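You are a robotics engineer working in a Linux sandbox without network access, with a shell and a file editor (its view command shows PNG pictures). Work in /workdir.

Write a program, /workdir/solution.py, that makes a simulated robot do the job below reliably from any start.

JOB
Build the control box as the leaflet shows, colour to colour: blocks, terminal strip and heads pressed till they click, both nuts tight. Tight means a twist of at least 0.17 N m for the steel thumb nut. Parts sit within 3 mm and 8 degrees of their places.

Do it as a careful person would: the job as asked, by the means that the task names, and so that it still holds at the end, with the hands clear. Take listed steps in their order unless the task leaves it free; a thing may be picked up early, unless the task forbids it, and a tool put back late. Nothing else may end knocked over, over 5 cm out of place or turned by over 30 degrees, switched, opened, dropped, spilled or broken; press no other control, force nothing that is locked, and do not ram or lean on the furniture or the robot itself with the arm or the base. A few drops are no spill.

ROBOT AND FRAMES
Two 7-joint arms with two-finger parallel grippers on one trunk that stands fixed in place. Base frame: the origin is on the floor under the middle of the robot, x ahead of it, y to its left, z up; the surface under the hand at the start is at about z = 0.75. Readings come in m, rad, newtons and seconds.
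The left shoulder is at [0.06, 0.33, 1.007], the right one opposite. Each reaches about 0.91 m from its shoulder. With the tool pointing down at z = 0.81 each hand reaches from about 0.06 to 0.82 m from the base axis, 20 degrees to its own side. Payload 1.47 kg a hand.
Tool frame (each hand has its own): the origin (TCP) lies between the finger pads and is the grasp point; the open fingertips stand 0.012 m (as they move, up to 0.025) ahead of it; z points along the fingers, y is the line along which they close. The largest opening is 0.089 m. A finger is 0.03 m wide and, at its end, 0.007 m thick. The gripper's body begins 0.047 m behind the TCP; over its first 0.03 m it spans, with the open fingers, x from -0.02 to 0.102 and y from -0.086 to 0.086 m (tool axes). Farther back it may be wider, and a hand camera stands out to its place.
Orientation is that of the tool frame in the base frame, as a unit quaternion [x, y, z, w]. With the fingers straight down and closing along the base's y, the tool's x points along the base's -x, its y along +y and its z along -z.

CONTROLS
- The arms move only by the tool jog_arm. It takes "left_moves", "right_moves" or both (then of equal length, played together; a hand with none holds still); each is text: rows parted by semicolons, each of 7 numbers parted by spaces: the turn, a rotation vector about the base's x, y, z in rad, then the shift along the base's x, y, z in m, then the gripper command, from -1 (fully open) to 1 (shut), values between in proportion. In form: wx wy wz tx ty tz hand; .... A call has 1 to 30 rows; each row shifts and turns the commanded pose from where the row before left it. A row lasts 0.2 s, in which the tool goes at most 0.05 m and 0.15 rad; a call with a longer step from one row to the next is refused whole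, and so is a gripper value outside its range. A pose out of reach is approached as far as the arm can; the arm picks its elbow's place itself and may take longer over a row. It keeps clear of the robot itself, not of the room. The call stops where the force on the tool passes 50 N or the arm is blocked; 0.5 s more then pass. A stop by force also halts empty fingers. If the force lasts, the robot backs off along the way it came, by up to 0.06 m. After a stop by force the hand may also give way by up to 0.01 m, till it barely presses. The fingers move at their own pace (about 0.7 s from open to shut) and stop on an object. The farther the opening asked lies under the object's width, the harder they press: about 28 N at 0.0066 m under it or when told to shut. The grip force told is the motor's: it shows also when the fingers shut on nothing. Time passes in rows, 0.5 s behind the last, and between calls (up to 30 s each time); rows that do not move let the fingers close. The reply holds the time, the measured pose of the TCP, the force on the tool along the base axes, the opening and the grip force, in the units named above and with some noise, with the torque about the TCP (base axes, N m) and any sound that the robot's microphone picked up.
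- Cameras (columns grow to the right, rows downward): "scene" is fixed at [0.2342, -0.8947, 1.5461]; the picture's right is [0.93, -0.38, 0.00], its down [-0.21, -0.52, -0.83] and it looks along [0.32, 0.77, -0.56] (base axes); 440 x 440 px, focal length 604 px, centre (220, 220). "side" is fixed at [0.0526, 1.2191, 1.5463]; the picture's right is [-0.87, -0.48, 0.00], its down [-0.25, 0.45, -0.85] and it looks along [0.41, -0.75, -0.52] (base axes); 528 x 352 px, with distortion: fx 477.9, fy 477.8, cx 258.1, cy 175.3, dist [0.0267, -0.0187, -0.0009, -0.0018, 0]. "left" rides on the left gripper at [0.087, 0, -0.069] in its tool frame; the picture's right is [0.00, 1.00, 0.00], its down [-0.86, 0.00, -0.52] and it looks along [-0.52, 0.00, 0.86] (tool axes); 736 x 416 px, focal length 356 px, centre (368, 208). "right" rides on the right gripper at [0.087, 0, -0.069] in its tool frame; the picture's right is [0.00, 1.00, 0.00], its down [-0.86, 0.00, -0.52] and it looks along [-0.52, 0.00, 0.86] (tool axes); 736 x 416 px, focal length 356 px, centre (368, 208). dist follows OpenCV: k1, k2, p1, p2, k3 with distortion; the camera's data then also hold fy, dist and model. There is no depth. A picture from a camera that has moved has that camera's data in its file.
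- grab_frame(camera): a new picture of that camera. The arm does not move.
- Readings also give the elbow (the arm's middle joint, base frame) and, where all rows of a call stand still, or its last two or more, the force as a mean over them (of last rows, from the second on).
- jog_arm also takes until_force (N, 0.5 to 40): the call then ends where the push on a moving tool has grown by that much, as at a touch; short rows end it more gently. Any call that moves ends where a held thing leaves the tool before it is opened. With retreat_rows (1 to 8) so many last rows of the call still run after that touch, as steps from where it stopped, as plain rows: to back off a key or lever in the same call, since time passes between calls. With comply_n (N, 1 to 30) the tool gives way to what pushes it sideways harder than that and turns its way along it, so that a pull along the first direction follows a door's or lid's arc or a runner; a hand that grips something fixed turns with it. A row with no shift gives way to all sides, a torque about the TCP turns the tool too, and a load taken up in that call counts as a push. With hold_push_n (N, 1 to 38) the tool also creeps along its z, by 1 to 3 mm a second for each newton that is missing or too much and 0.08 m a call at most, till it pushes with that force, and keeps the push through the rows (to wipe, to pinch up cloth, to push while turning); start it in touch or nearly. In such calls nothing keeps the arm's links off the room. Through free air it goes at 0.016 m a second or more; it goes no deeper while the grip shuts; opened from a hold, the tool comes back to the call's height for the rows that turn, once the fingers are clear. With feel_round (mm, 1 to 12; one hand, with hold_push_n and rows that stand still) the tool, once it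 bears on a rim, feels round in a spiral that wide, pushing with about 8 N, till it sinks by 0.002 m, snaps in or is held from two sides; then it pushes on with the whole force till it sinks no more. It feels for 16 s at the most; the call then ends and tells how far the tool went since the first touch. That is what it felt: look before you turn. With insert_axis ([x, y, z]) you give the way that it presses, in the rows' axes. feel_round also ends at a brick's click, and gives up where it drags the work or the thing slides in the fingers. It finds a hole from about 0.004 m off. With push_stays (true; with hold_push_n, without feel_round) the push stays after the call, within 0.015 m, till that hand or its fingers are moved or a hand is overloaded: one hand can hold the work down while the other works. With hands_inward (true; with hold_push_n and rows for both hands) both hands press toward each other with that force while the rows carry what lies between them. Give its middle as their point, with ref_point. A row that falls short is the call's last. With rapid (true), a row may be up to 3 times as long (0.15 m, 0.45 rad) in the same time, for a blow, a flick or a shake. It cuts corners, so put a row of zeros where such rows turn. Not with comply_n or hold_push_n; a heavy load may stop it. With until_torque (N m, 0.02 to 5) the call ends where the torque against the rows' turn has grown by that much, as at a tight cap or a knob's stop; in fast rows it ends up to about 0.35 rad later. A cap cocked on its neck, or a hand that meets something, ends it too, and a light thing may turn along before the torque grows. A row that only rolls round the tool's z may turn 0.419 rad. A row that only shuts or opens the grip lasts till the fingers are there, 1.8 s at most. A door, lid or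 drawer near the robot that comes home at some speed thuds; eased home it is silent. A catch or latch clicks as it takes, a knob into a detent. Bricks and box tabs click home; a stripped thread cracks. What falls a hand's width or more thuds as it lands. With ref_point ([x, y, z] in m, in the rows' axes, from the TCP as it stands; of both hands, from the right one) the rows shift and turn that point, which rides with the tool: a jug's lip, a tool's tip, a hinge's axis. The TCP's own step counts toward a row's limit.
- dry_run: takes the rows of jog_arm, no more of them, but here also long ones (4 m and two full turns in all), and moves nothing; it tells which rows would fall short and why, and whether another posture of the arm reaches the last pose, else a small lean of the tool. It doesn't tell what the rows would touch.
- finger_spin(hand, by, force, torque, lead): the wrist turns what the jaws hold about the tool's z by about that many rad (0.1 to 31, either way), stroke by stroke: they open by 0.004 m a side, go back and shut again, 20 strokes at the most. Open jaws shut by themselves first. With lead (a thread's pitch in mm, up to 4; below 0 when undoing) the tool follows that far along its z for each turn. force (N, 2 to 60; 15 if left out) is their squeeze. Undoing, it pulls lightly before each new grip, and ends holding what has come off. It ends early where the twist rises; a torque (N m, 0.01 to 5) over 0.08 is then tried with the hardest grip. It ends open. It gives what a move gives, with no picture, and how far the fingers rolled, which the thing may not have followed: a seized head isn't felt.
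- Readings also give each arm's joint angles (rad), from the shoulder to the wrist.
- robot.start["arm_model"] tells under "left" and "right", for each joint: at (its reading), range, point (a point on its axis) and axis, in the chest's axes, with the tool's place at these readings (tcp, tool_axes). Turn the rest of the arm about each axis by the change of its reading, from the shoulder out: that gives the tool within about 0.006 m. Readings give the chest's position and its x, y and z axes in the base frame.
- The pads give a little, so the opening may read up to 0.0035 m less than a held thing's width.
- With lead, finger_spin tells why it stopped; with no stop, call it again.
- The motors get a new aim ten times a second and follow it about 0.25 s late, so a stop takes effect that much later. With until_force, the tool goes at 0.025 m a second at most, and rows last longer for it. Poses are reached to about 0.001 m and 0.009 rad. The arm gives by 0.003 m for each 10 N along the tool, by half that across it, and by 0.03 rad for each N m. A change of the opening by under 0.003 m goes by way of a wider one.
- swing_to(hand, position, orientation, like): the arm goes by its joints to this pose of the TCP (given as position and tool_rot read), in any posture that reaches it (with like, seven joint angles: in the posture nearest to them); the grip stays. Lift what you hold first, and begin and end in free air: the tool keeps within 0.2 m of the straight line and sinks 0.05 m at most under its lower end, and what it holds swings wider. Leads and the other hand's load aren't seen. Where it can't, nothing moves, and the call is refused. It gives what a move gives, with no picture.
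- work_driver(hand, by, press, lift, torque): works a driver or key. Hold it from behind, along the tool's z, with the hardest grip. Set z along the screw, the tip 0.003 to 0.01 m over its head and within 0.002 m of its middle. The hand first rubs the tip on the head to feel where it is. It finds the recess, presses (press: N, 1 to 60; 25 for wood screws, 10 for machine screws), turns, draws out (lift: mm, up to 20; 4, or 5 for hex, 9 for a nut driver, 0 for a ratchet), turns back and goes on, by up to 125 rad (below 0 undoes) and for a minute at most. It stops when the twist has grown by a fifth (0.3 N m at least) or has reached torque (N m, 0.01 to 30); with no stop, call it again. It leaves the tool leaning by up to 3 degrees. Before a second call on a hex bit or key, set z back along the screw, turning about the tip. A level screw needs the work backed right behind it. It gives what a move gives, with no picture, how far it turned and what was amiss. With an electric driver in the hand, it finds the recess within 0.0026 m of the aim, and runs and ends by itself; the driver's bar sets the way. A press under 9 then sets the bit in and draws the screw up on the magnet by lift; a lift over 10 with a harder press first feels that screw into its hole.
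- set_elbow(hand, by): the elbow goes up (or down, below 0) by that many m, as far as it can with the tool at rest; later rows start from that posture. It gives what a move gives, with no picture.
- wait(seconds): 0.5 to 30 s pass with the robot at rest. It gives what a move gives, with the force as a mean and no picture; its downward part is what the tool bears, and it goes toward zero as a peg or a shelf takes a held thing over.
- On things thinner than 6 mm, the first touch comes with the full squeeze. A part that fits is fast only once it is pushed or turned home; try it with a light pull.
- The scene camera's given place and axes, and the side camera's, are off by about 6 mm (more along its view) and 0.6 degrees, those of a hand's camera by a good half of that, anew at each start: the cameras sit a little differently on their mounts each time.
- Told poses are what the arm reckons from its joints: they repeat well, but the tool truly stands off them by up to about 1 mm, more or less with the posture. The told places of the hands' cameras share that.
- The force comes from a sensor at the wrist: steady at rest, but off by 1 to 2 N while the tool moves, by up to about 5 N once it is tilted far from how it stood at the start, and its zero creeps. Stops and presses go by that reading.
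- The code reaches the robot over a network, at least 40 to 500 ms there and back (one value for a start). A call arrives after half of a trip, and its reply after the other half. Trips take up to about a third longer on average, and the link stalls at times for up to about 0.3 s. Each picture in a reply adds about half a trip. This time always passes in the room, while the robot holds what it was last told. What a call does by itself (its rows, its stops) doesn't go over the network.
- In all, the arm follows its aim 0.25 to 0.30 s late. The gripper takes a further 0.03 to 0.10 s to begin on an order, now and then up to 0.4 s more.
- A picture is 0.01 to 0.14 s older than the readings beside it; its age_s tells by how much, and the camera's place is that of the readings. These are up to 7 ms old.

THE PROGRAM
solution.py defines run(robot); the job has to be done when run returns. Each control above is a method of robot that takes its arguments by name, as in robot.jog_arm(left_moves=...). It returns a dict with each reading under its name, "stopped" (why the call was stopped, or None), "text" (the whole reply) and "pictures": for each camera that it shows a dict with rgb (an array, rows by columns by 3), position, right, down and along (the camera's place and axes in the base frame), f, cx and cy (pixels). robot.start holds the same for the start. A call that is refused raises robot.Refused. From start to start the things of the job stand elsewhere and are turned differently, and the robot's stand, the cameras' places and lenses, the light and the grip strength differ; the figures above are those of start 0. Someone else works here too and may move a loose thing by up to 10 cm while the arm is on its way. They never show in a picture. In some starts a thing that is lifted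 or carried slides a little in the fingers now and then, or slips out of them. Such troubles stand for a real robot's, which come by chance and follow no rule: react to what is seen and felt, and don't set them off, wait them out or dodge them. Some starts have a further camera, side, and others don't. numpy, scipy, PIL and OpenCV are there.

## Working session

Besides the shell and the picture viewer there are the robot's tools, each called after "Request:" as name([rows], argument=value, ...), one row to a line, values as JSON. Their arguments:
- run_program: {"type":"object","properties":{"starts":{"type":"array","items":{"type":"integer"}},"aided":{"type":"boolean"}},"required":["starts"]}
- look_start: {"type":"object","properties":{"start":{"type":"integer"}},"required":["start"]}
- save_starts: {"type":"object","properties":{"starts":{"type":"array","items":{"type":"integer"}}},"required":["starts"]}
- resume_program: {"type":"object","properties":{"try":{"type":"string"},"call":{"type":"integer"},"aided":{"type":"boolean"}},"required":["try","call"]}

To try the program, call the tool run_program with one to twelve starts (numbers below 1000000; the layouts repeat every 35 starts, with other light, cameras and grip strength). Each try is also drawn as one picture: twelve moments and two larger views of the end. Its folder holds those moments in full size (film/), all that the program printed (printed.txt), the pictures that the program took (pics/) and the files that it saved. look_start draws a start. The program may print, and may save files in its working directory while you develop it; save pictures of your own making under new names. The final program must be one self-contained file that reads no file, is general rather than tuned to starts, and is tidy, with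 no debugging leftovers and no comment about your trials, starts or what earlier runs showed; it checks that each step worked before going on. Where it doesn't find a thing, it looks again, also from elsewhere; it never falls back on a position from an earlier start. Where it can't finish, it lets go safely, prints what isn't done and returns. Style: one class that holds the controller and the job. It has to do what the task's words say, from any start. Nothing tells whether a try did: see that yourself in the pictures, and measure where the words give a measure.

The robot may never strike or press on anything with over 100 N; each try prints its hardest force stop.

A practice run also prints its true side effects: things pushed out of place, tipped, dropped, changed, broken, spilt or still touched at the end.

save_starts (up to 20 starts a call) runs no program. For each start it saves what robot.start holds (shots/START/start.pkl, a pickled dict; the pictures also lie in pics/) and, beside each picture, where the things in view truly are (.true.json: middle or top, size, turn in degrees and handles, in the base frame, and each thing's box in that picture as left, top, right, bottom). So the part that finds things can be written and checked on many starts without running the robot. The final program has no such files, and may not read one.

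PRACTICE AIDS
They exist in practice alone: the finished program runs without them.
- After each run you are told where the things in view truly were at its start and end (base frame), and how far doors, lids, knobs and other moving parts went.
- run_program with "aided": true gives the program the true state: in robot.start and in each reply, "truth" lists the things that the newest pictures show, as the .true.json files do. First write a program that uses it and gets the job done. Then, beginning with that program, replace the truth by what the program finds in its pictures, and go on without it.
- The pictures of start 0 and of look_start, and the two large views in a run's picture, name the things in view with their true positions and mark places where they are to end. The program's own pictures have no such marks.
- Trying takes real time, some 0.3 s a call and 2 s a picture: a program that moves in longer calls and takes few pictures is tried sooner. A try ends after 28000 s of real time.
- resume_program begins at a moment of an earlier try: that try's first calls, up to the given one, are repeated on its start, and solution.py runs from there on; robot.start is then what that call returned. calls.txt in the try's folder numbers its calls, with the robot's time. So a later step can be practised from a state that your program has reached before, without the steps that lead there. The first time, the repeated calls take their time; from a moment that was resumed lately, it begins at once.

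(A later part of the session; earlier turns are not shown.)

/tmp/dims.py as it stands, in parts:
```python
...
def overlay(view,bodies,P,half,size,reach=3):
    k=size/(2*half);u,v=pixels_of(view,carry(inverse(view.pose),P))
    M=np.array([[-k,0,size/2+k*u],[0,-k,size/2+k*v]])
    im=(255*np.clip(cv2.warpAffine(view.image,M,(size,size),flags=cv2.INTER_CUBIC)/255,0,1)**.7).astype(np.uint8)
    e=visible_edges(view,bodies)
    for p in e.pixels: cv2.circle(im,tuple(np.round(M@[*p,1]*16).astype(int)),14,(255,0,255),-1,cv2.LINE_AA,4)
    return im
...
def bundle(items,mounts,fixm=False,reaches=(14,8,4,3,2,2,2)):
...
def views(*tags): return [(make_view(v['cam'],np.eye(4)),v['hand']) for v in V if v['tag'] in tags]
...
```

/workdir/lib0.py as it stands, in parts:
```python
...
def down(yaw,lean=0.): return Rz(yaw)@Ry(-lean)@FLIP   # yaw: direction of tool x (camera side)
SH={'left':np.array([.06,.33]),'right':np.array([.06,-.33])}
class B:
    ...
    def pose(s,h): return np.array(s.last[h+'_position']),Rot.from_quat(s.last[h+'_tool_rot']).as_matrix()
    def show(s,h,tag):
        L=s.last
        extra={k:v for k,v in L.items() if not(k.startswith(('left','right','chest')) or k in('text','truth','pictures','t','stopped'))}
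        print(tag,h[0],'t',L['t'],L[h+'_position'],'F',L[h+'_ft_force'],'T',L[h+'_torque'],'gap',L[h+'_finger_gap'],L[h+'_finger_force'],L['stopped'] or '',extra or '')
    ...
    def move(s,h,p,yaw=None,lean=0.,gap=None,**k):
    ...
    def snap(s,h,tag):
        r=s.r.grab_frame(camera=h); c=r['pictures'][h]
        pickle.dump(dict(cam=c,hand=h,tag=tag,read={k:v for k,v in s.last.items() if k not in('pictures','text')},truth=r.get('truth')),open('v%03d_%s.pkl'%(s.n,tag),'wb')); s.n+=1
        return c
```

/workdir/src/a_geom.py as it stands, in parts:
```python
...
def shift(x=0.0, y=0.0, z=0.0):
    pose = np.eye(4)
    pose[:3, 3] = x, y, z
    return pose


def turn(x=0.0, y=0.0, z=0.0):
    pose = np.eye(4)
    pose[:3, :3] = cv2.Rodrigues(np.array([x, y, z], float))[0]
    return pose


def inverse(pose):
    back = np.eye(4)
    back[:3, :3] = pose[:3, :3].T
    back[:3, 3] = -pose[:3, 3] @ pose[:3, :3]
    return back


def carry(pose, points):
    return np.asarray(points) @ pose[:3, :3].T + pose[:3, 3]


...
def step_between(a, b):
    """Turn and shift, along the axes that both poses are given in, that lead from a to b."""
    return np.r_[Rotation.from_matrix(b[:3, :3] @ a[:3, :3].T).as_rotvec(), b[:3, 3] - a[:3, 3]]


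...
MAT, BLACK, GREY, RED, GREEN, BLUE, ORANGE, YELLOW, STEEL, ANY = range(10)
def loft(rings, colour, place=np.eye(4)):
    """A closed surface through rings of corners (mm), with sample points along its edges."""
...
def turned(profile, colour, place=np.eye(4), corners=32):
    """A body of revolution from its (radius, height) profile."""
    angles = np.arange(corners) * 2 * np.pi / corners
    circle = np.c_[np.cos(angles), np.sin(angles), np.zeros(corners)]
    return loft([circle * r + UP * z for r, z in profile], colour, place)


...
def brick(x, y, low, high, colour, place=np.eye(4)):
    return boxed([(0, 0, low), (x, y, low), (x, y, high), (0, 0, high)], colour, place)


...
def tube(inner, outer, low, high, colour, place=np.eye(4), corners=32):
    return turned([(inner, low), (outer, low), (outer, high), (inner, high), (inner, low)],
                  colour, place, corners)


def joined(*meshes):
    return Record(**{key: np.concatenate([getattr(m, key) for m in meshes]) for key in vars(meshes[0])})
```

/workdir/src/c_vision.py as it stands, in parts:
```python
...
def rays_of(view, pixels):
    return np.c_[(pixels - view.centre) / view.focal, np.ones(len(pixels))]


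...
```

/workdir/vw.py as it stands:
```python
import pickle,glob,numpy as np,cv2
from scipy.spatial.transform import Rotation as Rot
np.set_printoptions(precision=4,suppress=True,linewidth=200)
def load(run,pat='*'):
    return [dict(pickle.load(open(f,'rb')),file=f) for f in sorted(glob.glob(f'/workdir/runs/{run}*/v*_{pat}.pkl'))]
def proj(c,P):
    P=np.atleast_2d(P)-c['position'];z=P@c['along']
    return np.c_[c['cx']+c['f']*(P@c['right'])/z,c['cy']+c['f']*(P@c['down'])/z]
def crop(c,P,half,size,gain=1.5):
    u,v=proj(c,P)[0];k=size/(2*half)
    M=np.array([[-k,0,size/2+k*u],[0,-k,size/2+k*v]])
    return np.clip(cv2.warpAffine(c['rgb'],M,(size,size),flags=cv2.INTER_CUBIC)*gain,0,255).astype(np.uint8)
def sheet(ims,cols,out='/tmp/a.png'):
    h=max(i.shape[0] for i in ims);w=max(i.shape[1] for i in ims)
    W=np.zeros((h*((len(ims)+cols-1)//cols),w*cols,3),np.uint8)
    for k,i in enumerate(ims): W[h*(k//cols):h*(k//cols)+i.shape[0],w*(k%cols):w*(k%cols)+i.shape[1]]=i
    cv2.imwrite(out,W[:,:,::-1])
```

View /tmp/a.png

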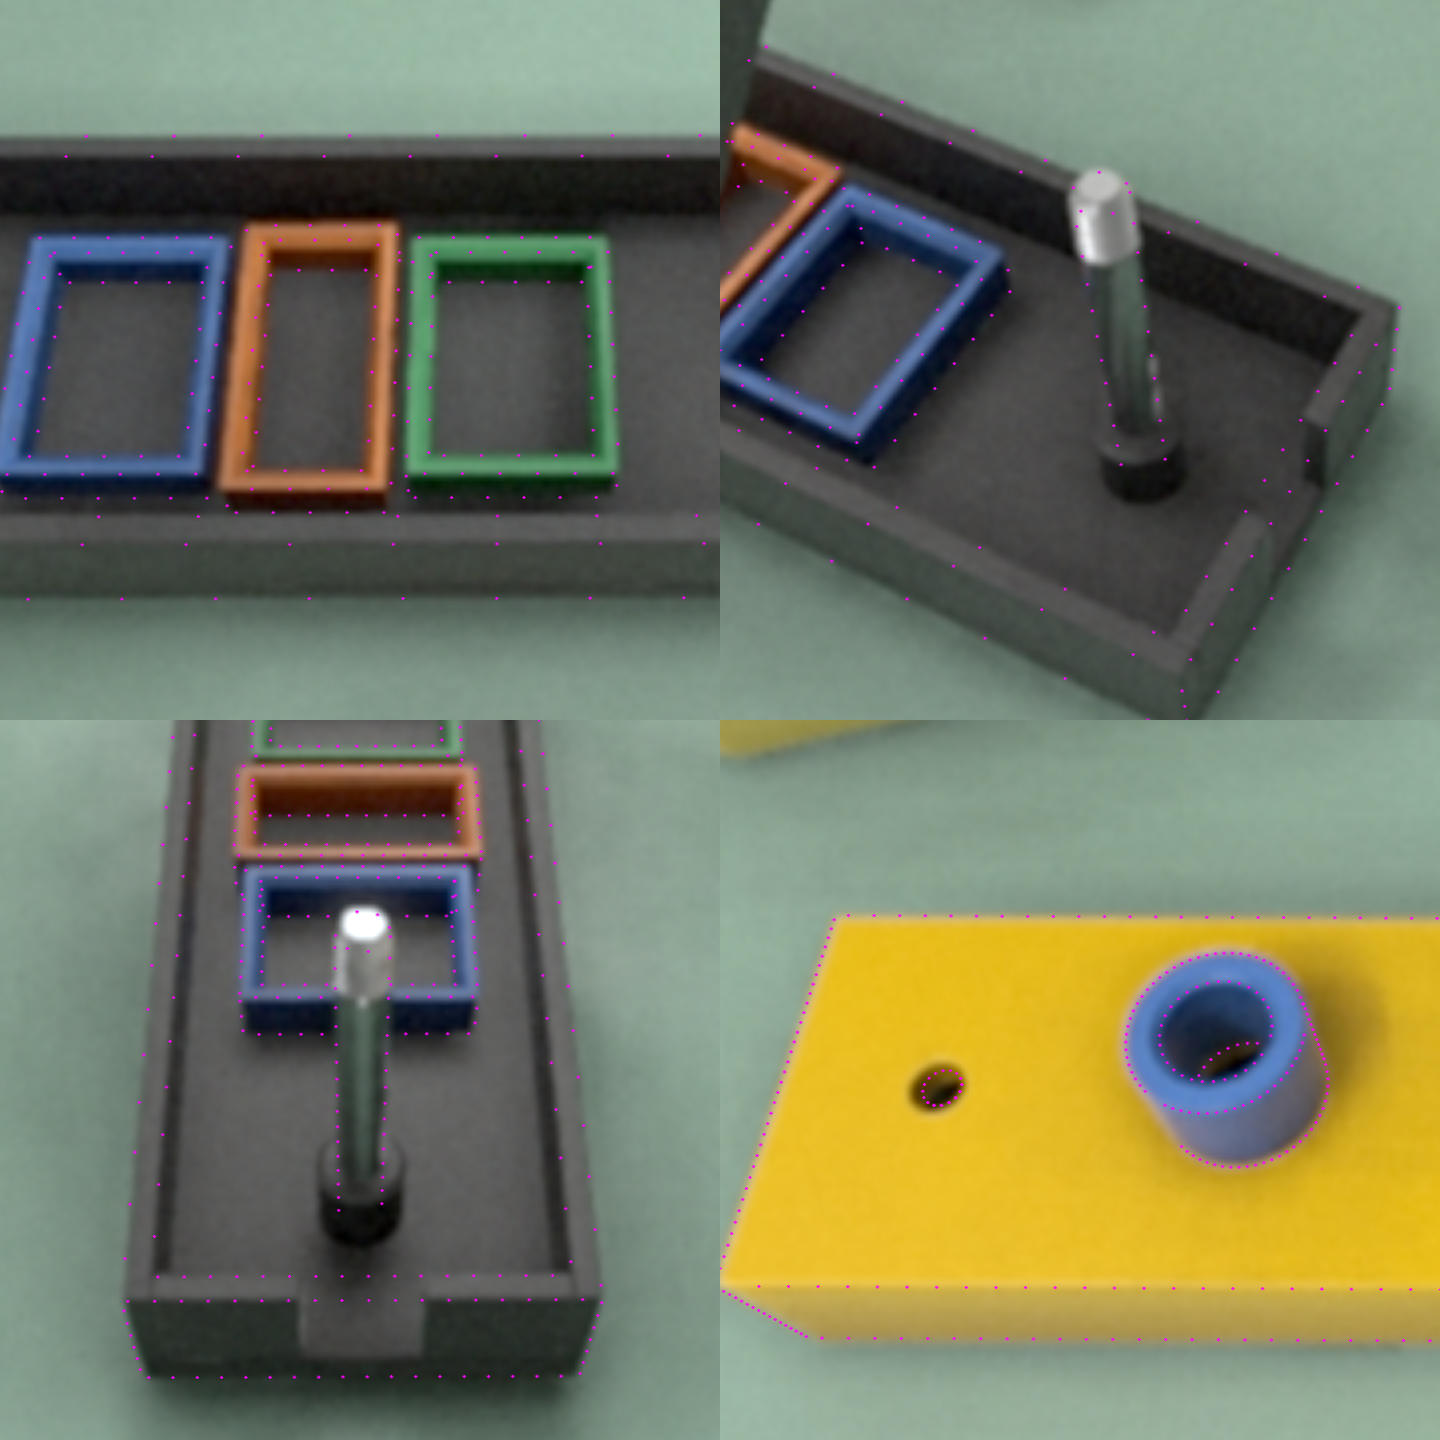

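```bash
cd /workdir && cat > /tmp/dims2.py <<'E'
exec(open('/tmp/dims.py').read().split("if __name__")[0])
def gland(d):
    a,b,c,e,w,n=d['x0'],d['x1'],d['x2'],d['x3'],d['w'],d['n']
    half=[(e,w),(c,w),(c,n),(b,n),(b,w),(a,w)];o=half+[(x,-y) for x,y in half[::-1]]
    mid=[(x,0) for x,y in o]
    return joined(loft([[(*p,z) for p in r] for r,z in((mid,0),(o,0),(o,d['h']),(mid,d['h']))],GREY),
      turned([(0,e),(d['r'],e),(d['r'],d['x4']),(d['r2'],d['x5']),(0,d['x5'])],GREY,shift(z=d['zc'])@turn(y=np.pi/2),24))
def block(d): return brick(d['x'],d['y'],0,d['h'],GREEN)
def strip(d): return brick(d['x'],d['y'],0,d['h'],ORANGE)
def nut(d): return tube(d['ri'],d['r'],0,d['h'],STEEL)
def collar(d): return tube(d['ri'],d['r'],0,d['h'],BLACK)
def plunger(d): return turned([(0,0),(d['r0'],0),(d['r'],2),(d['r'],d['h']-1),(d['r']-1,d['h']),(0,d['h'])],GREY)
def green(d): return turned([(0,0),(d['r0'],0),(d['r'],d['h']),(0,d['h'])],GREEN)
def blue(d): return turned([(0,0),(d['r'],0)]+[(d['r']*np.cos(a),d['h0']+(d['h']-d['h0'])*np.sin(a)) for a in np.linspace(0,np.pi/2,6)],BLUE)
def mush(d): return turned([(0,0),(d['r0'],0),(d['r0'],d['h0']-2),(d['r'],d['h0']),(d['r'],d['h1']),(14,d['h']-1),(0,d['h'])],RED)
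def lamp(d): return joined(turned([(0,0),(d['r0'],0),(d['r'],2),(d['r'],d['h0']),(0,d['h0'])],STEEL),turned([(0,d['h0']),(d['r1'],d['h0']),(d['r1'],d['h1']),(d['r2'],d['h']-2),(0,d['h'])],YELLOW))
mounts=pickle.load(open('/tmp/mounts.pkl','rb'));mounts['right']=np.eye(4)
def item(fn,xy,yaw,fixed=(),**d):
    d={k:v+.013 for k,v in d.items()}
    return dict(fn=fn,d=d,free=[k for k in d if k not in fixed],pose=shift(*xy,.75)@turn(z=np.radians(yaw or 0)),views=views(fn.__name__),yawp=1 if yaw else 1e9)
L=[item(gland,(.573,.341),18,('x0',),x0=-16.5,x1=-13.5,x2=-9,x3=2,w=11,n=7,h=16,r=7.5,x4=14,r2=5,x5=16.5,zc=8),
 item(block,(.471,.113),69,x=20,y=28,h=35),item(strip,(.718,.349),101,x=14,y=32,h=31),item(nut,(.485,.216),0,ri=3,r=12,h=12)]
R=[item(collar,(.633,-.23),0,('r',),ri=13,r=20,h=8),item(plunger,(.429,-.023),0,r0=6,r=7,h=40),item(green,(.475,.04),0,r0=15,r=15,h=24),item(blue,(.427,-.185),0,r=15,h0=20,h=33),
 item(mush,(.495,-.091),0,('r','h'),r0=15,h0=22,r=20,h1=30,h=34),item(lamp,(.621,-.137),0,('h',),r0=6,r=7,h0=26,r1=7,h1=34,r2=5,h=40)]
if __name__=='__main__':
    bundle(L,mounts,True);bundle(R,mounts);print(step_between(np.eye(4),mounts['right']))
    pickle.dump(mounts,open('/tmp/mounts2.pkl','wb'))
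    ims=[overlay(it['views'][-1][0],[(it['fn'](it['d']),it['pose'])],carry(it['pose'],[0,0,.013]),65,380) for it in L+R]
    F=views('fing')
    for i,u in ((0,545),(6,368)):
        im=F[i][0].image[226:416,u-95:u+95];ims.append((255*np.clip(cv2.resize(im,None,fx=2,fy=2,interpolation=cv2.INTER_CUBIC)/160,0,1)**.6).astype(np.uint8))
    sheet(ims,4)
    # finger outline on planes
    for (view,h),v in zip(F,[v for v in V if v['tag']=='fing']):
        g=v['read']['left_finger_gap']
        T=np.eye(4);T[:3,:3]=Rot.from_quat(v['read']['left_tool_rot']).as_matrix();T[:3,3]=[0.4504, 0.4498, 0.8802]
        C=inverse(T)@view.told@mounts['left']
        m=(view.image[...,1]<95).astype(np.uint8);m[:225]=0;m[:,:364]=0
        cs=max(cv2.findContours(m,cv2.RETR_EXTERNAL,cv2.CHAIN_APPROX_NONE)[0],key=cv2.contourArea)
        if g in(0.0889,0.0279,0.0):
          print('gap',g)
          for p in cv2.approxPolyDP(cs,1.5,True)[:,0]:
            r=C[:3,:3]@rays_of(view,p[None]*1.)[0];o=C[:3,3];tip=.012+np.sqrt(.055**2-(g/2-.009)**2)-.04204
            print(p,*[np.round((o+r*t-[0,g/2,tip])*1000,1) for t in((.015-o[0])/r[0],(g/2-o[1])/r[1])])
E
python3 /tmp/dims2.py
```

```text
med res 0.24897783212474844 0.70276008492569
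gland [0.572  0.3415 0.75  ] 17.83 {'x0': -16.49, 'x1': -13.39, 'x2': -8.7, 'x3': 1.46, 'w': 11.09, 'n': 7.08, 'h': 12.83, 'r': 7.81, 'x4': 12.9, 'r2': 4.05, 'x5': 16.31, 'zc': 5.17}
block [0.4703 0.1127 0.75  ] 69.17 {'x': 20.0, 'y': 28.02, 'h': 31.27}
strip [0.7165 0.3484 0.75  ] 101.21 {'x': 13.97, 'y': 31.65, 'h': 29.43}
nut [0.4857 0.2158 0.75  ] -0.0 {'ri': 3.15, 'r': 12.26, 'h': 11.19}
med res 0.20807138198659392 0.9298365122615804
collar [ 0.6335 -0.2291  0.75  ] 0.0 {'ri': 12.8, 'r': 20.01, 'h': 8.94}
plunger [ 0.4291 -0.0226  0.75  ] -0.0 {'r0': 6.66, 'r': 7.08, 'h': 40.08}
green [0.4788 0.0435 0.75  ] 0.0 {'r0': 15.57, 'r': 15.47, 'h': 24.51}
blue [ 0.431  -0.1872  0.75  ] -0.0 {'r': 15.49, 'h0': 20.24, 'h': 33.22}
mush [ 0.495  -0.0909  0.75  ] -0.0 {'r0': 15.94, 'h0': 21.29, 'r': 20.01, 'h1': 29.72, 'h': 34.01}
lamp [ 0.622  -0.1364  0.75  ] 0.0 {'r0': 6.68, 'r': 7.05, 'h0': 25.98, 'r1': 6.96, 'h1': 33.87, 'r2': 5.94, 'h': 40.01}
[ 0.0094  0.0005 -0.0105 -0.0035  0.0042  0.0005]
gap 0.0889
[510 272] [15.  -1.9 -1.1] [11.8  0.   2.6]
[507 281] [15.  -4.1 -4.9] [7.8 0.  2.8]
[500 288] [15.  -7.  -7.7] [1.7 0.  6. ]
[501 306] [ 15.   -8.8 -14.4] [-2.6  0.   2.3]
[495 325] [ 15.  -12.3 -20.6] [-12.3   0.    2.7]
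[495 337] [ 15.  -13.4 -24.2] [-15.8   0.    0.6]
[499 347] [ 15.  -13.3 -27. ] [-15.5   0.   -3.7]
[497 350] [ 15.  -14.  -27.8] [-17.9   0.   -3. ]
[484 355] [ 15.  -17.4 -29.2] [-31.1   0.    4.7]
[476 365] [ 15.  -19.8 -31.7] [-43.    0.    8.8]
[475 371] [ 15.  -20.4 -33.2] [-46.3   0.    8.3]
[478 373] [ 15.  -19.9 -33.7] [-43.4   0.    5.5]
[479 381] [ 15.  -20.2 -35.5] [-44.9   0.    3.1]
[478 403] [ 15.  -21.6 -40.2] [-53.3   0.   -0.7]
[480 405] [ 15.  -21.3 -40.6] [-51.5   0.   -2.6]
[478 415] [ 15.  -22.2 -42.6] [-57.3   0.   -3.2]
[670 415] [ 15.   15.3 -42.4] [ 33.2   0.  -52.4]
[659 405] [ 15.   14.5 -40.5] [ 32.5   0.  -50.6]
[641 396] [ 15.   12.1 -38.6] [ 30.3   0.  -47.8]
[621 393] [ 15.    8.4 -38. ] [ 26.3   0.  -44.9]
[570 312] [ 15.    8.4 -16.3] [ 26.3   0.  -26.7]
[561 305] [ 15.    7.2 -13.9] [ 24.9   0.  -23.4]
[552 287] [15.   7.8 -7.2] [ 25.6   0.  -18.3]
[536 266] [15.   6.9  1.7] [24.5  0.  -9.5]
[518 266] [15.   1.4  1.6] [17.2  0.  -1. ]
gap 0.0279
[407 244] [15.   0.3 -1.9] [16.5  0.  -3.9]
[401 302] [ 15.   -3.6 -27.1] [-13.6   0.    0.4]
[408 374] [ 15.   -3.7 -47.7] [-14.7   0.  -27.9]
[395 376] [ 15.   -6.5 -48.2] [-61.8   0.    2.5]
[388 381] [ 15.   -8.1 -49.3] [-113.2    0.    33.2]
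[387 392] [ 15.   -8.4 -51.7] [-128.5    0.    35.7]
[390 402] [ 15.   -7.9 -53.8] [-104.9    0.    15.8]
[398 407] [ 15.   -6.3 -54.8] [-57.6  -0.  -13.7]
[407 407] [ 15.   -4.6 -54.8] [-25.6   0.  -31.8]
[416 401] [ 15.   -2.7 -53.6] [ -4.1   0.  -42.4]
[419 410] [ 15.   -2.3 -55.3] [ -0.8   0.  -46.6]
[422 410] [ 15.   -1.7 -55.3] [  3.9   0.  -49.2]
[424 415] [ 15.   -1.4 -56.3] [  5.8  -0.  -51.3]
[564 415] [ 15.   25.6 -56.2] [ 61.9   0.  -81.8]
[561 408] [ 15.   25.6 -54.8] [ 62.    0.  -81.4]
[563 367] [ 15.   30.2 -45.9] [ 64.4   0.  -80.1]
[560 363] [ 15.   30.  -44.9] [ 64.3   0.  -79.8]
[562 356] [ 15.   31.3 -43.1] [ 64.9   0.  -79.7]
[559 351] [ 15.   31.2 -41.8] [ 64.8   0.  -79.3]
[550 345] [ 15.   29.8 -40.2] [ 64.2   0.  -78.3]
[534 344] [ 15.   26.2 -40. ] [ 62.3   0.  -76.8]
[498 349] [ 15.   17.4 -41.4] [ 55.7   0.  -72.2]
[491 352] [ 15.   15.6 -42.2] [ 53.8   0.  -71.1]
[471 342] [ 15.   11.7 -39.5] [ 48.8   0.  -66.1]
[453 282] [ 15.   11.6 -19.5] [ 48.6   0.  -55.5]
[450 278] [ 15.   11.1 -17.8] [ 47.8   0.  -53.8]
[436 277] [ 15.    7.1 -17.4] [ 40.4   0.  -45.4]
[427 241] [15.   7.  -0.3] [ 40.   0. -34.]
[413 240] [15.   2.4  0.3] [ 26.4   0.  -15.2]
[410 244] [15.   1.2 -1.9] [ 21.3   0.  -10.3]
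gap 0.0
[364 245] [15.   0.3 -2. ] [-4.2  0.  23.1]
[365 415] [ 15.    1.1 -55.8] [-199.5    0.    60.7]
[564 415] [ 15.   39.5 -55.6] [ 87.5   0.  -95.2]
[565 413] [ 15.   39.9 -55.3] [ 87.5   0.  -95.2]
[561 409] [ 15.   39.5 -54.5] [ 87.5   0.  -95.3]
[563 360] [ 15.   45.  -43.6] [ 87.2   0.  -95.5]
[560 352] [ 15.   45.2 -41.6] [ 87.2   0.  -95.5]
[550 345] [ 15.   43.8 -39.7] [ 87.2   0.  -95.6]
[532 344] [ 15.   39.7 -39.5] [ 87.5   0.  -95.9]
[498 349] [ 15.   31.4 -40.9] [ 88.3  -0.  -96.4]
[481 356] [ 15.   27.  -42.7] [ 88.9   0.  -96.7]
[476 363] [ 15.   25.4 -44.5] [ 89.1   0.  -96.8]
[475 373] [ 15.   24.6 -46.9] [ 89.3   0.  -96.8]
[472 377] [ 15.   23.7 -47.8] [ 89.5   0.  -96.8]
[476 378] [ 15.   24.5 -48. ] [ 89.3   0.  -96.7]
[474 380] [ 15.   24.  -48.5] [ 89.4   0.  -96.8]
[476 383] [ 15.   24.2 -49.2] [ 89.4   0.  -96.7]
[475 389] [ 15.   23.7 -50.5] [ 89.5   0.  -96.7]
[479 395] [ 15.   24.2 -51.7] [ 89.4   0.  -96.5]
[477 397] [ 15.   23.7 -52.2] [ 89.5   0.  -96.5]
[479 398] [ 15.   24.  -52.4] [ 89.4   0.  -96.5]
[477 399] [ 15.   23.6 -52.6] [ 89.5   0.  -96.5]
[477 404] [ 15.   23.3 -53.6] [ 89.6   0.  -96.5]
[479 405] [ 15.   23.6 -53.8] [ 89.5   0.  -96.4]
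[477 409] [ 15.   23.  -54.6] [ 89.6   0.  -96.5]
[439 380] [ 15.   16.6 -48.5] [ 91.7   0.  -98.2]
[426 354] [ 15.   14.7 -42.3] [ 92.7   0.  -99.6]
[412 344] [ 15.   11.9 -39.6] [  94.9    0.  -101.6]
[404 280] [ 15.   11.8 -18.2] [  94.9    0.  -104.7]
[383 278] [ 15.    5.9 -17.4] [ 108.5    0.  -119.7]
[380 241] [15.   5.5  0.1] [ 110.7    0.  -128.7]
[368 241] [15.   1.6  0.1] [ 1076.9     0.  -1428.5]
```

View /tmp/a.png

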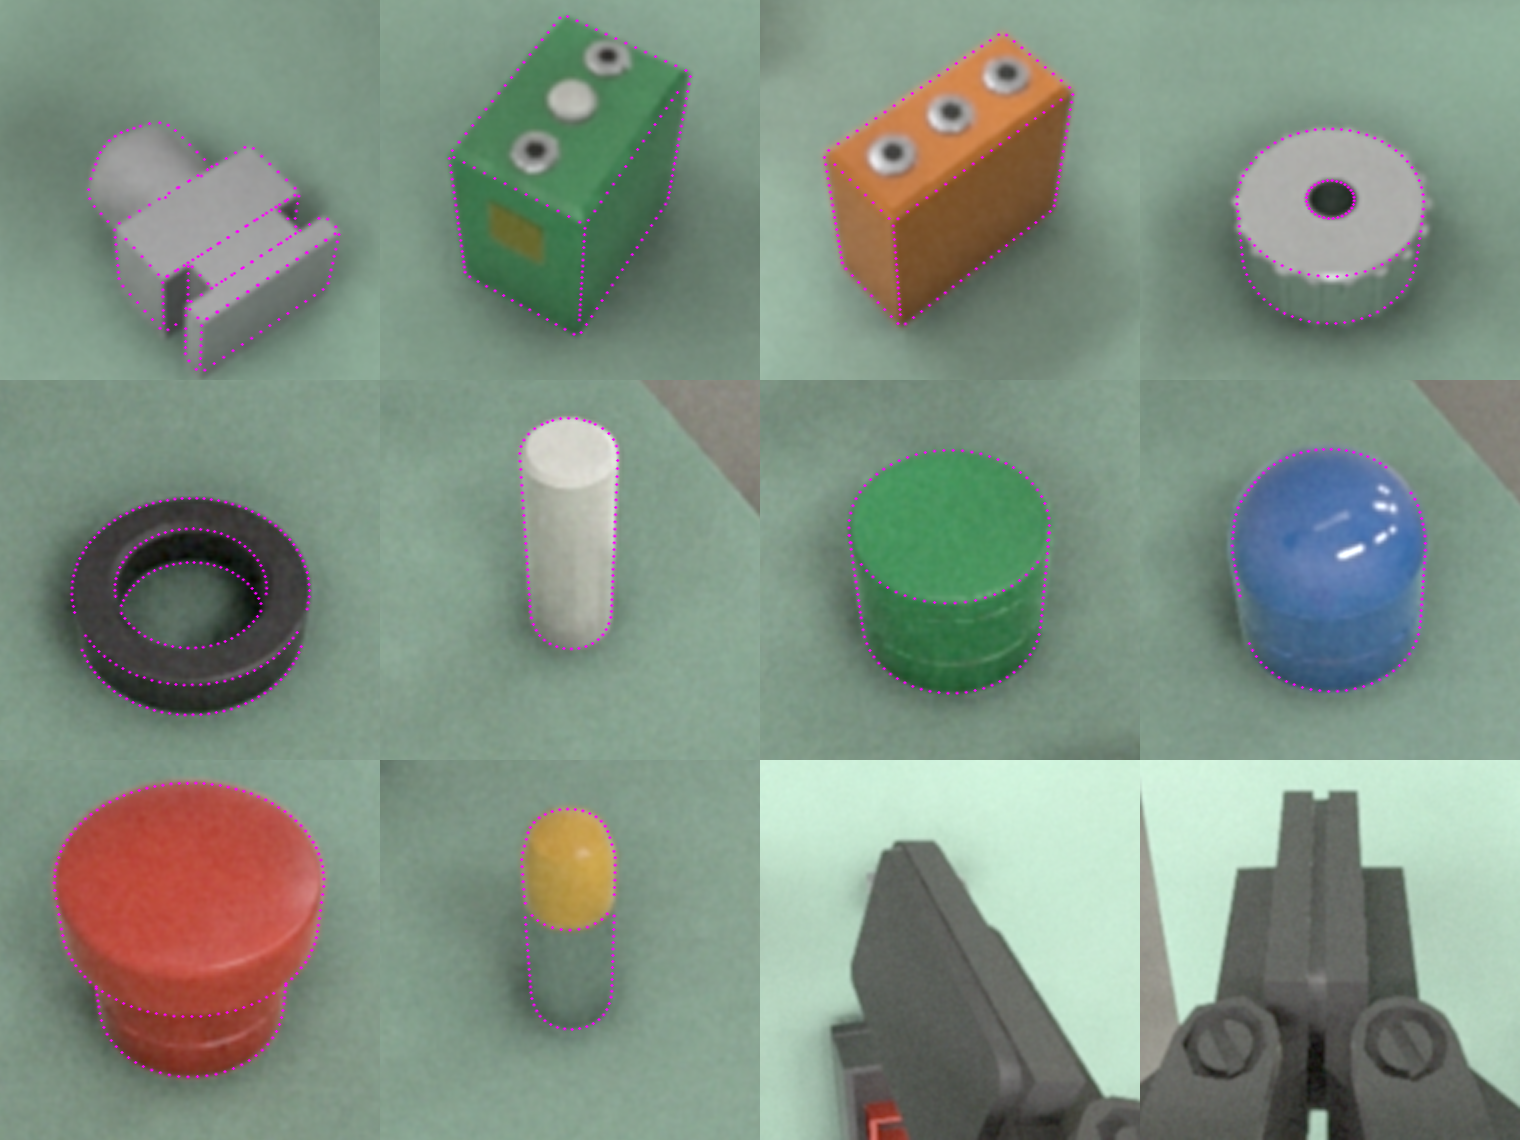

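```bash
cd /workdir && cat lib0.py > solution.py; cat >> solution.py <<'E'
LOG=[]
def print(*a):
    open('log.txt','a').write(' '.join(map(str,a))+'\n')
def run(robot):
    b=B(robot)
    base=[t for t in robot.start['truth'] if t['name']=='control box base'][0]
    c=np.array(base['centre'])
    def swing(h,az,r,z,j7=0):
        sg=1 if h=='right' else -1
        p=[*(SH[h]+r*np.array([np.cos(az),np.sin(az)])),z]
        b.last=robot.swing_to(hand=h,position=[float(v) for v in p],orientation=[float(v) for v in Rot.from_matrix(down(az+j7)).as_quat()],like=[sg*az,0,0,2.0,0,1.15,-sg*j7])
        b.show(h,'swing %s'%np.array(p));print(b.last[h+'_joint angles'])
    swing('left',0.9,0.42,1.05);swing('right',-0.9,0.42,1.05)
    for h,sg in(('left',1),('right',-1)):
        az=np.arctan2(*(c[:2]-SH[h])[::-1])
        for j7,z,lean,gap,off in [(-2.4,.88,0,.089,0),(-1.6,.88,-.3,.06,0),(-.8,.87,0,.03,.03),(0,.9,.5,.089,.0),(.1,.99,0,.01,.0),(.8,.87,0,.045,0.03),(1.6,.88,.3,.02,0),(2.4,.88,0,.075,0)]:
            y=az+j7
            b.move(h,[c[0]-off*np.cos(y),c[1]-off*np.sin(y),z],y,lean,gap)
            for i in range(1 if j7>-2 else 3): b.last=robot.wait(seconds=1.0 if j7>-2 else .5);b.show(h,'wait')
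            b.snap(h,'base')
        b.move(h,[*(SH[h]+[.4,0]),1.05],0,0,.089)
        if abs(c[0]-.467)<.002:
          for yaw,lean,rr in [(0,0,(.12,.16,.2,.7,.71,.72,.73,.74)),(0,.3,(.76,.77,.78,.79,.8)),(0,.6,(.82,.83,.84,.85)),(0,.95,(.4,.5,.84,.85,.86,.87,.88)),(2.8,-.3,(.77,.78,.79)),(0,-.5,(.3,.5,.55,.6)),(1.57,1.0,(.3,.45,.55)),(2.8,1.0,(.25,.3,.4))]:
            for r in rr:
              p,R=b.pose(h);d=np.array([.06+r,SH[h][1],.77])-p;w=Rot.from_matrix(down(yaw,lean)@down(yaw).T).as_rotvec()
              rows='0 0 %f 0 0 0 -1;%f %f %f %f %f %f -1;0 0 0 0 0 -0.06 -1'%(yaw,*w,d[0],d[1],d[2]+.06)
              print(h,yaw,lean,r,robot.dry_run(**{h+'_moves':rows})['text'])
        swing(h,.9*sg,0.42,1.05)
    robot.grab_frame(camera='scene')
E
```

```text
(no output)
```

Request:
run_program(starts=[5,20,22,27], aided=true)

```text
start 5: the program ran to its end; ended at 120 s after 133 calls; force stops 0; side effects: none; picture: runs/005_start5/film.png
truly, at the start (base frame, m): control box base middle [0.467, 0.101, 0.781], turned 92.0 degrees; cable gland middle [0.465, 0.348, 0.758], turned -111.0 degrees; control box cover middle [0.586, 0.34, 0.775], turned -101.0 degrees; button collar middle [0.65, -0.033, 0.755], turned -77.0 degrees; plunger middle [0.631, -0.187, 0.77], turned 97.0 degrees; button collar middle [0.36, 0.034, 0.755], turned -122.0 degrees; plunger middle [0.34, -0.144, 0.77], turned -45.0 degrees; button collar middle [0.684, -0.134, 0.755], turned 128.0 degrees; pilot lamp middle [0.402, 0.117, 0.77], turned 1.0 degrees; contact block middle [0.438, 0.277, 0.768], turned 18.0 degrees; contact block middle [0.449, 0.513, 0.768], turned -86.0 degrees; contact block middle [0.453, 0.402, 0.768], turned -174.0 degrees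; terminal strip middle [0.358, 0.161, 0.766], turned -131.0 degrees; steel thumb nut middle [0.474, -0.087, 0.757], turned -47.0 degrees; steel thumb nut middle [0.487, -0.178, 0.757], turned -41.0 degrees; stop mushroom middle [0.679, 0.155, 0.767], turned -2.0 degrees
truly, at the end (base frame, m): control box base middle [0.467, 0.101, 0.781], turned 92.0 degrees; cable gland middle [0.465, 0.348, 0.758], turned -111.0 degrees; control box cover middle [0.586, 0.34, 0.775], turned -101.0 degrees; button collar middle [0.65, -0.033, 0.755], turned -77.0 degrees; plunger middle [0.631, -0.187, 0.77], turned 97.0 degrees; button collar middle [0.36, 0.034, 0.755], turned -122.0 degrees; plunger middle [0.34, -0.144, 0.77], turned -45.0 degrees; button collar middle [0.684, -0.134, 0.755], turned 128.0 degrees; pilot lamp middle [0.402, 0.117, 0.77], turned 1.0 degrees; contact block middle [0.438, 0.277, 0.768], turned 18.0 degrees; contact block middle [0.449, 0.513, 0.768], turned -86.0 degrees; contact block middle [0.453, 0.402, 0.768], turned -174.0 degrees; terminal strip middle [0.358, 0.161, 0.766], turned -131.0 degrees; steel thumb nut middle [0.474, -0.087, 0.757], turned -47.0 degrees; steel thumb nut middle [0.487, -0.178, 0.757], turned -41.0 degrees; stop mushroom middle [0.679, 0.155, 0.767], turned -2.0 degrees

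start 20: the program ran to its end; ended at 106 s after 59 calls; force stops 0; side effects: none; picture: runs/005_start20/film.png
truly, at the start (base frame, m): control box base middle [0.519, -0.03, 0.781], turned -89.0 degrees; cable gland middle [0.345, 0.268, 0.758], turned 57.0 degrees; control box cover middle [0.453, 0.267, 0.775], turned 85.0 degrees; button collar middle [0.596, -0.227, 0.755], turned -145.0 degrees; plunger middle [0.48, -0.222, 0.77], turned -107.0 degrees; button collar middle [0.694, -0.435, 0.755], turned -32.0 degrees; plunger middle [0.602, -0.057, 0.77], turned 42.0 degrees; button collar middle [0.619, -0.11, 0.755], turned -90.0 degrees; pilot lamp middle [0.41, -0.203, 0.77], turned 131.0 degrees; contact block middle [0.696, 0.218, 0.768], turned 176.0 degrees; contact block middle [0.371, 0.201, 0.768], turned -110.0 degrees; contact block middle [0.338, -0.111, 0.768], turned 69.0 degrees; terminal strip middle [0.34, 0.032, 0.766], turned 71.0 degrees; steel thumb nut middle [0.564, -0.307, 0.757], turned -154.0 degrees; steel thumb nut middle [0.666, -0.294, 0.757], turned -178.0 degrees; stop mushroom middle [0.406, -0.089, 0.767], turned 124.0 degrees
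truly, at the end (base frame, m): control box base middle [0.519, -0.03, 0.781], turned -89.0 degrees; cable gland middle [0.345, 0.268, 0.758], turned 57.0 degrees; control box cover middle [0.453, 0.267, 0.775], turned 85.0 degrees; button collar middle [0.596, -0.227, 0.755], turned -145.0 degrees; plunger middle [0.48, -0.222, 0.77], turned -107.0 degrees; button collar middle [0.694, -0.435, 0.755], turned -32.0 degrees; plunger middle [0.602, -0.057, 0.77], turned 42.0 degrees; button collar middle [0.619, -0.11, 0.755], turned -90.0 degrees; pilot lamp middle [0.41, -0.203, 0.77], turned 131.0 degrees; contact block middle [0.696, 0.218, 0.768], turned 176.0 degrees; contact block middle [0.371, 0.201, 0.768], turned -110.0 degrees; contact block middle [0.338, -0.111, 0.768], turned 69.0 degrees; terminal strip middle [0.34, 0.032, 0.766], turned 71.0 degrees; steel thumb nut middle [0.564, -0.307, 0.757], turned -154.0 degrees; steel thumb nut middle [0.666, -0.294, 0.757], turned -178.0 degrees; stop mushroom middle [0.406, -0.089, 0.767], turned 124.0 degrees

start 22: the program ran to its end; ended at 106 s after 59 calls; force stops 0; side effects: none; picture: runs/005_start22/film.png
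truly, at the start (base frame, m): control box base middle [0.394, 0.136, 0.781], turned 178.0 degrees; cable gland middle [0.563, 0.372, 0.758], turned 6.0 degrees; control box cover middle [0.495, 0.562, 0.775], turned -169.0 degrees; button collar middle [0.531, -0.038, 0.755], turned 16.0 degrees; plunger middle [0.382, 0.21, 0.77], turned -174.0 degrees; button collar middle [0.422, 0.033, 0.755], turned 148.0 degrees; plunger middle [0.365, -0.229, 0.77], turned -137.0 degrees; button collar middle [0.298, -0.113, 0.755], turned -141.0 degrees; pilot lamp middle [0.363, -0.189, 0.77], turned 85.0 degrees; contact block middle [0.54, 0.421, 0.768], turned 12.0 degrees; contact block middle [0.562, 0.132, 0.768], turned 76.0 degrees; contact block middle [0.289, 0.267, 0.768], turned -85.0 degrees; terminal strip middle [0.453, 0.212, 0.766], turned -41.0 degrees; steel thumb nut middle [0.467, -0.23, 0.757], turned -82.0 degrees; steel thumb nut middle [0.563, -0.13, 0.757], turned 6.0 degrees; stop mushroom middle [0.343, 0.058, 0.767], turned 34.0 degrees
truly, at the end (base frame, m): control box base middle [0.394, 0.136, 0.781], turned 178.0 degrees; cable gland middle [0.563, 0.372, 0.758], turned 6.0 degrees; control box cover middle [0.495, 0.562, 0.775], turned -169.0 degrees; button collar middle [0.531, -0.038, 0.755], turned 16.0 degrees; plunger middle [0.382, 0.21, 0.77], turned -174.0 degrees; button collar middle [0.422, 0.033, 0.755], turned 148.0 degrees; plunger middle [0.365, -0.229, 0.77], turned -137.0 degrees; button collar middle [0.298, -0.113, 0.755], turned -141.0 degrees; pilot lamp middle [0.363, -0.189, 0.77], turned 85.0 degrees; contact block middle [0.54, 0.421, 0.768], turned 12.0 degrees; contact block middle [0.562, 0.132, 0.768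], turned 76.0 degrees; contact block middle [0.289, 0.267, 0.768], turned -85.0 degrees; terminal strip middle [0.453, 0.212, 0.766], turned -41.0 degrees; steel thumb nut middle [0.467, -0.23, 0.757], turned -82.0 degrees; steel thumb nut middle [0.563, -0.13, 0.757], turned 6.0 degrees; stop mushroom middle [0.343, 0.058, 0.767], turned 34.0 degrees

start 27: the program ran to its end; ended at 97 s after 59 calls; force stops 0; side effects: none; picture: runs/005_start27/film.png
truly, at the start (base frame, m): control box base middle [0.521, 0.102, 0.781], turned -82.0 degrees; cable gland middle [0.541, 0.397, 0.758], turned 56.0 degrees; control box cover middle [0.662, 0.435, 0.775], turned -117.0 degrees; button collar middle [0.495, -0.212, 0.755], turned 116.0 degrees; plunger middle [0.646, 0.167, 0.77], turned 138.0 degrees; button collar middle [0.802, -0.184, 0.755], turned 103.0 degrees; plunger middle [0.417, -0.141, 0.77], turned -130.0 degrees; button collar middle [0.729, -0.022, 0.755], turned -173.0 degrees; pilot lamp middle [0.549, -0.338, 0.77], turned 126.0 degrees; contact block middle [0.413, 0.445, 0.768], turned 117.0 degrees; contact block middle [0.512, 0.315, 0.768], turned 150.0 degrees; contact block middle [0.397, 0.267, 0.768], turned 25.0 degrees; terminal strip middle [0.628, 0.258, 0.766], turned 159.0 degrees; steel thumb nut middle [0.561, -0.068, 0.757], turned -100.0 degrees; steel thumb nut middle [0.418, 0.058, 0.757], turned 150.0 degrees; stop mushroom middle [0.628, 0.114, 0.767], turned -89.0 degrees
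truly, at the end (base frame, m): control box base middle [0.521, 0.102, 0.781], turned -82.0 degrees; cable gland middle [0.541, 0.397, 0.758], turned 56.0 degrees; control box cover middle [0.662, 0.435, 0.775], turned -117.0 degrees; button collar middle [0.495, -0.212, 0.755], turned 116.0 degrees; plunger middle [0.646, 0.167, 0.77], turned 138.0 degrees; button collar middle [0.802, -0.184, 0.755], turned 103.0 degrees; plunger middle [0.417, -0.141, 0.77], turned -130.0 degrees; button collar middle [0.729, -0.022, 0.755], turned -173.0 degrees; pilot lamp middle [0.549, -0.338, 0.77], turned 126.0 degrees; contact block middle [0.413, 0.445, 0.768], turned 117.0 degrees; contact block middle [0.512, 0.315, 0.768], turned 150.0 degrees; contact block middle [0.397, 0.267, 0.768], turned 25.0 degrees; terminal strip middle [0.628, 0.258, 0.766], turned 159.0 degrees; steel thumb nut middle [0.561, -0.068, 0.757], turned -100.0 degrees; steel thumb nut middle [0.418, 0.058, 0.757], turned 150.0 degrees; stop mushroom middle [0.628, 0.114, 0.767], turned -89.0 degrees
```

```bash
cd /workdir; ls -l --time-style=full-iso runs/*/log.txt; grep -v '^right' runs/005*/log.txt | head -72 | sed 's/left hand would fall short//; s/F \[.*gap//; s/(1 is at the shoulder)//' | cut -c1-200
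```

```text
-rw-r--r-- 1 agent agent  6438 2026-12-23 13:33:38.550070609 +0000 runs/005_start20/log.txt
-rw-r--r-- 1 agent agent  6337 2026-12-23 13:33:42.221853063 +0000 runs/005_start22/log.txt
-rw-r--r-- 1 agent agent  6361 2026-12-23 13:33:37.531985280 +0000 runs/005_start27/log.txt
-rw-r--r-- 1 agent agent 12351 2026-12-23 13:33:56.150214280 +0000 runs/005_start5/log.txt
runs/005_start20/log.txt:swing [0.3211 0.659  1.05  ] l t 3.7 [0.3207, 0.6594, 1.0497]  0.0888 0.1  
runs/005_start20/log.txt:[-0.855, -0.201, -0.042, 2.016, -0.009, 1.326, 0.009]
runs/005_start20/log.txt:swing [ 0.3211 -0.659   1.05  ] r t 7.7 [0.3208, -0.6594, 1.0497]  0.0888 0.0  
runs/005_start20/log.txt:[-0.864, -0.202, -0.033, 2.019, -0.005, 1.323, 0.005]
runs/005_start20/log.txt:move [ 0.519 -0.03   0.88 ] l t 14.5 [0.5184, -0.0315, 0.8782]  0.0888 0.0  
runs/005_start20/log.txt:    q [0.204, 0.531, 0.564, 1.672, -0.319, 1.031, -2.196] rot err [-0.002  -0.0001 -0.0005]
runs/005_start20/log.txt:wait l t 15.7 [0.5184, -0.0312, 0.8784]  0.0888 0.1  
runs/005_start20/log.txt:wait l t 16.9 [0.5184, -0.0312, 0.8783]  0.0888 0.1  
runs/005_start20/log.txt:wait l t 18.1 [0.5184, -0.0312, 0.8783]  0.0888 0.2  
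runs/005_start20/log.txt:move [ 0.519 -0.03   0.88 ] l t 21.0 [0.5192, -0.0304, 0.8805]  0.0601 0.0  
runs/005_start20/log.txt:    q [0.492, 0.503, 0.337, 1.655, -0.518, 1.1, -1.211] rot err [-0.0011  0.0001  0.0009]
runs/005_start20/log.txt:wait l t 22.8 [0.5191, -0.0304, 0.8805]  0.0601 0.1  
runs/005_start20/log.txt:move [ 0.5158 -0.0002  0.87  ] l t 25.7 [0.5162, 0.0005, 0.87]  0.03 0.0  
runs/005_start20/log.txt:    q [0.36, 0.426, 0.302, 1.787, -0.145, 0.955, -0.745] rot err [-0.0031  0.0055 -0.001 ]
runs/005_start20/log.txt:wait l t 27.4 [0.5161, 0.0003, 0.87]  0.03 0.0  
runs/005_start20/log.txt:move [ 0.519 -0.03   0.9  ] l t 30.7 [0.5183, -0.0298, 0.9]  0.0888 0.1  
runs/005_start20/log.txt:    q [0.51, 0.209, 0.15, 2.199, -0.126, 0.239, 0.103] rot err [ 0.0059 -0.0017  0.0068]
runs/005_start20/log.txt:wait l t 32.4 [0.5186, -0.0296, 0.9]  0.0888 0.1  
runs/005_start20/log.txt:move [ 0.519 -0.03   0.99 ] l t 34.8 [0.5191, -0.0305, 0.9898]  0.0092 0.1  
runs/005_start20/log.txt:    q [0.527, 0.384, 0.171, 1.478, -0.059, 1.285, 0.133] rot err [-0.0046  0.0055 -0.0044]
runs/005_start20/log.txt:wait l t 36.5 [0.5192, -0.0303, 0.9901]  0.0092 0.1  
runs/005_start20/log.txt:move [ 0.4893 -0.034   0.87  ] l t 39.0 [0.489, -0.0335, 0.8698]  0.0452 0.0  
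runs/005_start20/log.txt:    q [0.632, 0.408, 0.08, 1.792, -0.037, 0.944, 0.866] rot err [-0.0003  0.004   0.0052]
runs/005_start20/log.txt:wait l t 40.7 [0.4888, -0.0337, 0.8701]  0.0452 0.1  
runs/005_start20/log.txt:move [ 0.519 -0.03   0.88 ] l t 43.6 [0.5197, -0.0302, 0.8797]  0.0201 0.1  
runs/005_start20/log.txt:    q [0.885, 0.499, -0.14, 1.644, -0.271, 1.059, 1.833] rot err [ 0.0045 -0.0012 -0.001 ]
runs/005_start20/log.txt:wait l t 45.4 [0.5197, -0.0302, 0.8797]  0.0201 0.0  
runs/005_start20/log.txt:move [ 0.519 -0.03   0.88 ] l t 48.3 [0.5194, -0.0301, 0.8802]  0.0742 0.0  
runs/005_start20/log.txt:    q [0.815, 0.466, -0.178, 1.679, 0.094, 1.004, 2.34] rot err [0.     0.     0.0001]
runs/005_start20/log.txt:wait l t 50.0 [0.5193, -0.0301, 0.88]  0.0742 0.2  
runs/005_start20/log.txt:move [0.46 0.33 1.05] l t 53.9 [0.4591, 0.3305, 1.0504]  0.0888 0.0  
runs/005_start20/log.txt:    q [0.538, -0.307, -0.461, 2.079, -0.145, 1.342, 0.133] rot err [0.006 0.    0.002]
runs/005_start20/log.txt:swing [0.3211 0.659  1.05  ] l t 56.5 [0.3213, 0.6595, 1.0501]  0.0888 0.2  
runs/005_start20/log.txt:[-0.874, -0.201, -0.026, 2.018, 0.0, 1.325, -0.003]
runs/005_start20/log.txt:move [ 0.519 -0.03   0.88 ] r t 60.7 [0.5198, -0.0302, 0.8806]  0.0888 0.1  
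runs/005_start20/log.txt:    q [-0.168, 0.504, 0.864, 1.824, -0.445, 1.021, 2.702] rot err [ 0.0004  0.0028 -0.0063]
runs/005_start20/log.txt:wait r t 61.9 [0.5193, -0.0302, 0.8802]  0.0888 0.1  
runs/005_start20/log.txt:wait r t 63.1 [0.5193, -0.0302, 0.8802]  0.0888 0.1  
runs/005_start20/log.txt:wait r t 64.3 [0.5193, -0.0302, 0.8802]  0.0888 0.2  
runs/005_start20/log.txt:move [ 0.519 -0.03   0.88 ] r t 67.2 [0.5194, -0.0299, 0.8809]  0.0601 0.1  
runs/005_start20/log.txt:    q [-0.475, 0.705, 1.143, 1.831, -0.396, 1.004, 1.798] rot err [ 0.0012 -0.0013 -0.0024]
runs/005_start20/log.txt:wait r t 69.0 [0.5194, -0.03, 0.8806]  0.0601 0.1  
runs/005_start20/log.txt:move [ 0.4897 -0.0234  0.87  ] r t 71.9 [0.4899, -0.0236, 0.8698]  0.03 0.1  
runs/005_start20/log.txt:    q [-0.403, 0.674, 1.206, 1.902, -0.717, 1.089, 1.316] rot err [-0.0018  0.0022  0.0046]
runs/005_start20/log.txt:wait r t 73.6 [0.4901, -0.0237, 0.8698]  0.03 0.0  
runs/005_start20/log.txt:move [ 0.519 -0.03   0.9  ] r t 76.9 [0.5191, -0.0298, 0.9002]  0.0888 0.2  
runs/005_start20/log.txt:    q [-0.782, 0.579, 1.391, 2.231, -1.185, 0.534, 0.829] rot err [-0.0008 -0.0023  0.0008]
runs/005_start20/log.txt:wait r t 78.7 [0.5191, -0.0296, 0.9002]  0.0888 0.0  
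runs/005_start20/log.txt:move [ 0.519 -0.03   0.99 ] r t 81.0 [0.5185, -0.03, 0.9895]  0.0096 0.2  
runs/005_start20/log.txt:    q [-0.443, 0.695, 1.4, 1.614, -0.684, 1.431, 0.349] rot err [ 0.0018  0.007  -0.0038]
runs/005_start20/log.txt:wait r t 82.7 [0.5186, -0.0303, 0.9895]  0.0096 0.1  
runs/005_start20/log.txt:move [ 0.5133 -0.0594  0.87  ] r t 85.2 [0.5135, -0.0598, 0.8703]  0.0455 0.1  
runs/005_start20/log.txt:    q [-0.571, 0.887, 1.393, 1.885, -0.939, 1.236, -0.239] rot err [ 0.0025 -0.0031  0.0021]
runs/005_start20/log.txt:wait r t 86.9 [0.5135, -0.0596, 0.8706]  0.0455 0.1  
runs/005_start20/log.txt:move [ 0.519 -0.03   0.88 ] r t 89.9 [0.5192, -0.0301, 0.88]  0.0205 0.1  
runs/005_start20/log.txt:    q [-0.592, 1.178, 1.52, 1.761, -0.922, 1.306, -1.096] rot err [ 0.002  -0.0001  0.0017]
runs/005_start20/log.txt:wait r t 91.6 [0.5192, -0.0303, 0.8799]  0.0205 0.0  
runs/005_start20/log.txt:move [ 0.519 -0.03   0.88 ] r t 94.5 [0.5188, -0.0305, 0.8804]  0.0742 0.0  
runs/005_start20/log.txt:    q [-0.482, 1.105, 1.527, 1.766, -1.126, 1.447, -1.733] rot err [-0.0025 -0.0058  0.0006]
runs/005_start20/log.txt:wait r t 96.2 [0.5187, -0.0305, 0.8804]  0.0742 0.0  
runs/005_start20/log.txt:move [ 0.46 -0.33  1.05] r t 101.9 [0.4596, -0.3292, 1.0497]  0.0884 0.0  
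runs/005_start20/log.txt:    q [-1.752, 0.707, 2.122, 2.047, -0.588, 1.522, 0.525] rot err [ 0.    -0.004  0.004]
runs/005_start20/log.txt:swing [ 0.3211 -0.659   1.05  ] r t 105.3 [0.3207, -0.6588, 1.0502]  0.0884 0.0  
runs/005_start20/log.txt:[-0.888, -0.206, -0.01, 2.021, 0.0, 1.321, 0.003]
runs/005_start22/log.txt:swing [0.3211 0.659  1.05  ] l t 3.9 [0.3209, 0.6589, 1.0503]  0.0888 0.1  
runs/005_start22/log.txt:[-0.864, -0.201, -0.031, 2.016, -0.009, 1.328, 0.01]
runs/005_start22/log.txt:swing [ 0.3211 -0.659   1.05  ] r t 7.6 [0.3212, -0.6589, 1.0506]  0.0888 0.1  
runs/005_start22/log.txt:[-0.853, -0.202, -0.042, 2.018, -0.009, 1.325, 0.009]
runs/005_start22/log.txt:move [0.394 0.136 0.88 ] l t 14.2 [0.3936, 0.1352, 0.8793]  0.0888 0.0  
runs/005_start22/log.txt:    q [0.297, -0.154, 0.23, 2.477, 0.051, 0.817, -2.436] rot err [-0.0002  0.002  -0.0009]
runs/005_start22/log.txt:wait l t 15.4 [0.3937, 0.1354, 0.8794]  0.0888 0.1  
runs/005_start22/log.txt:wait l t 16.6 [0.3937, 0.1354, 0.8794]  0.0888 0.0  
```

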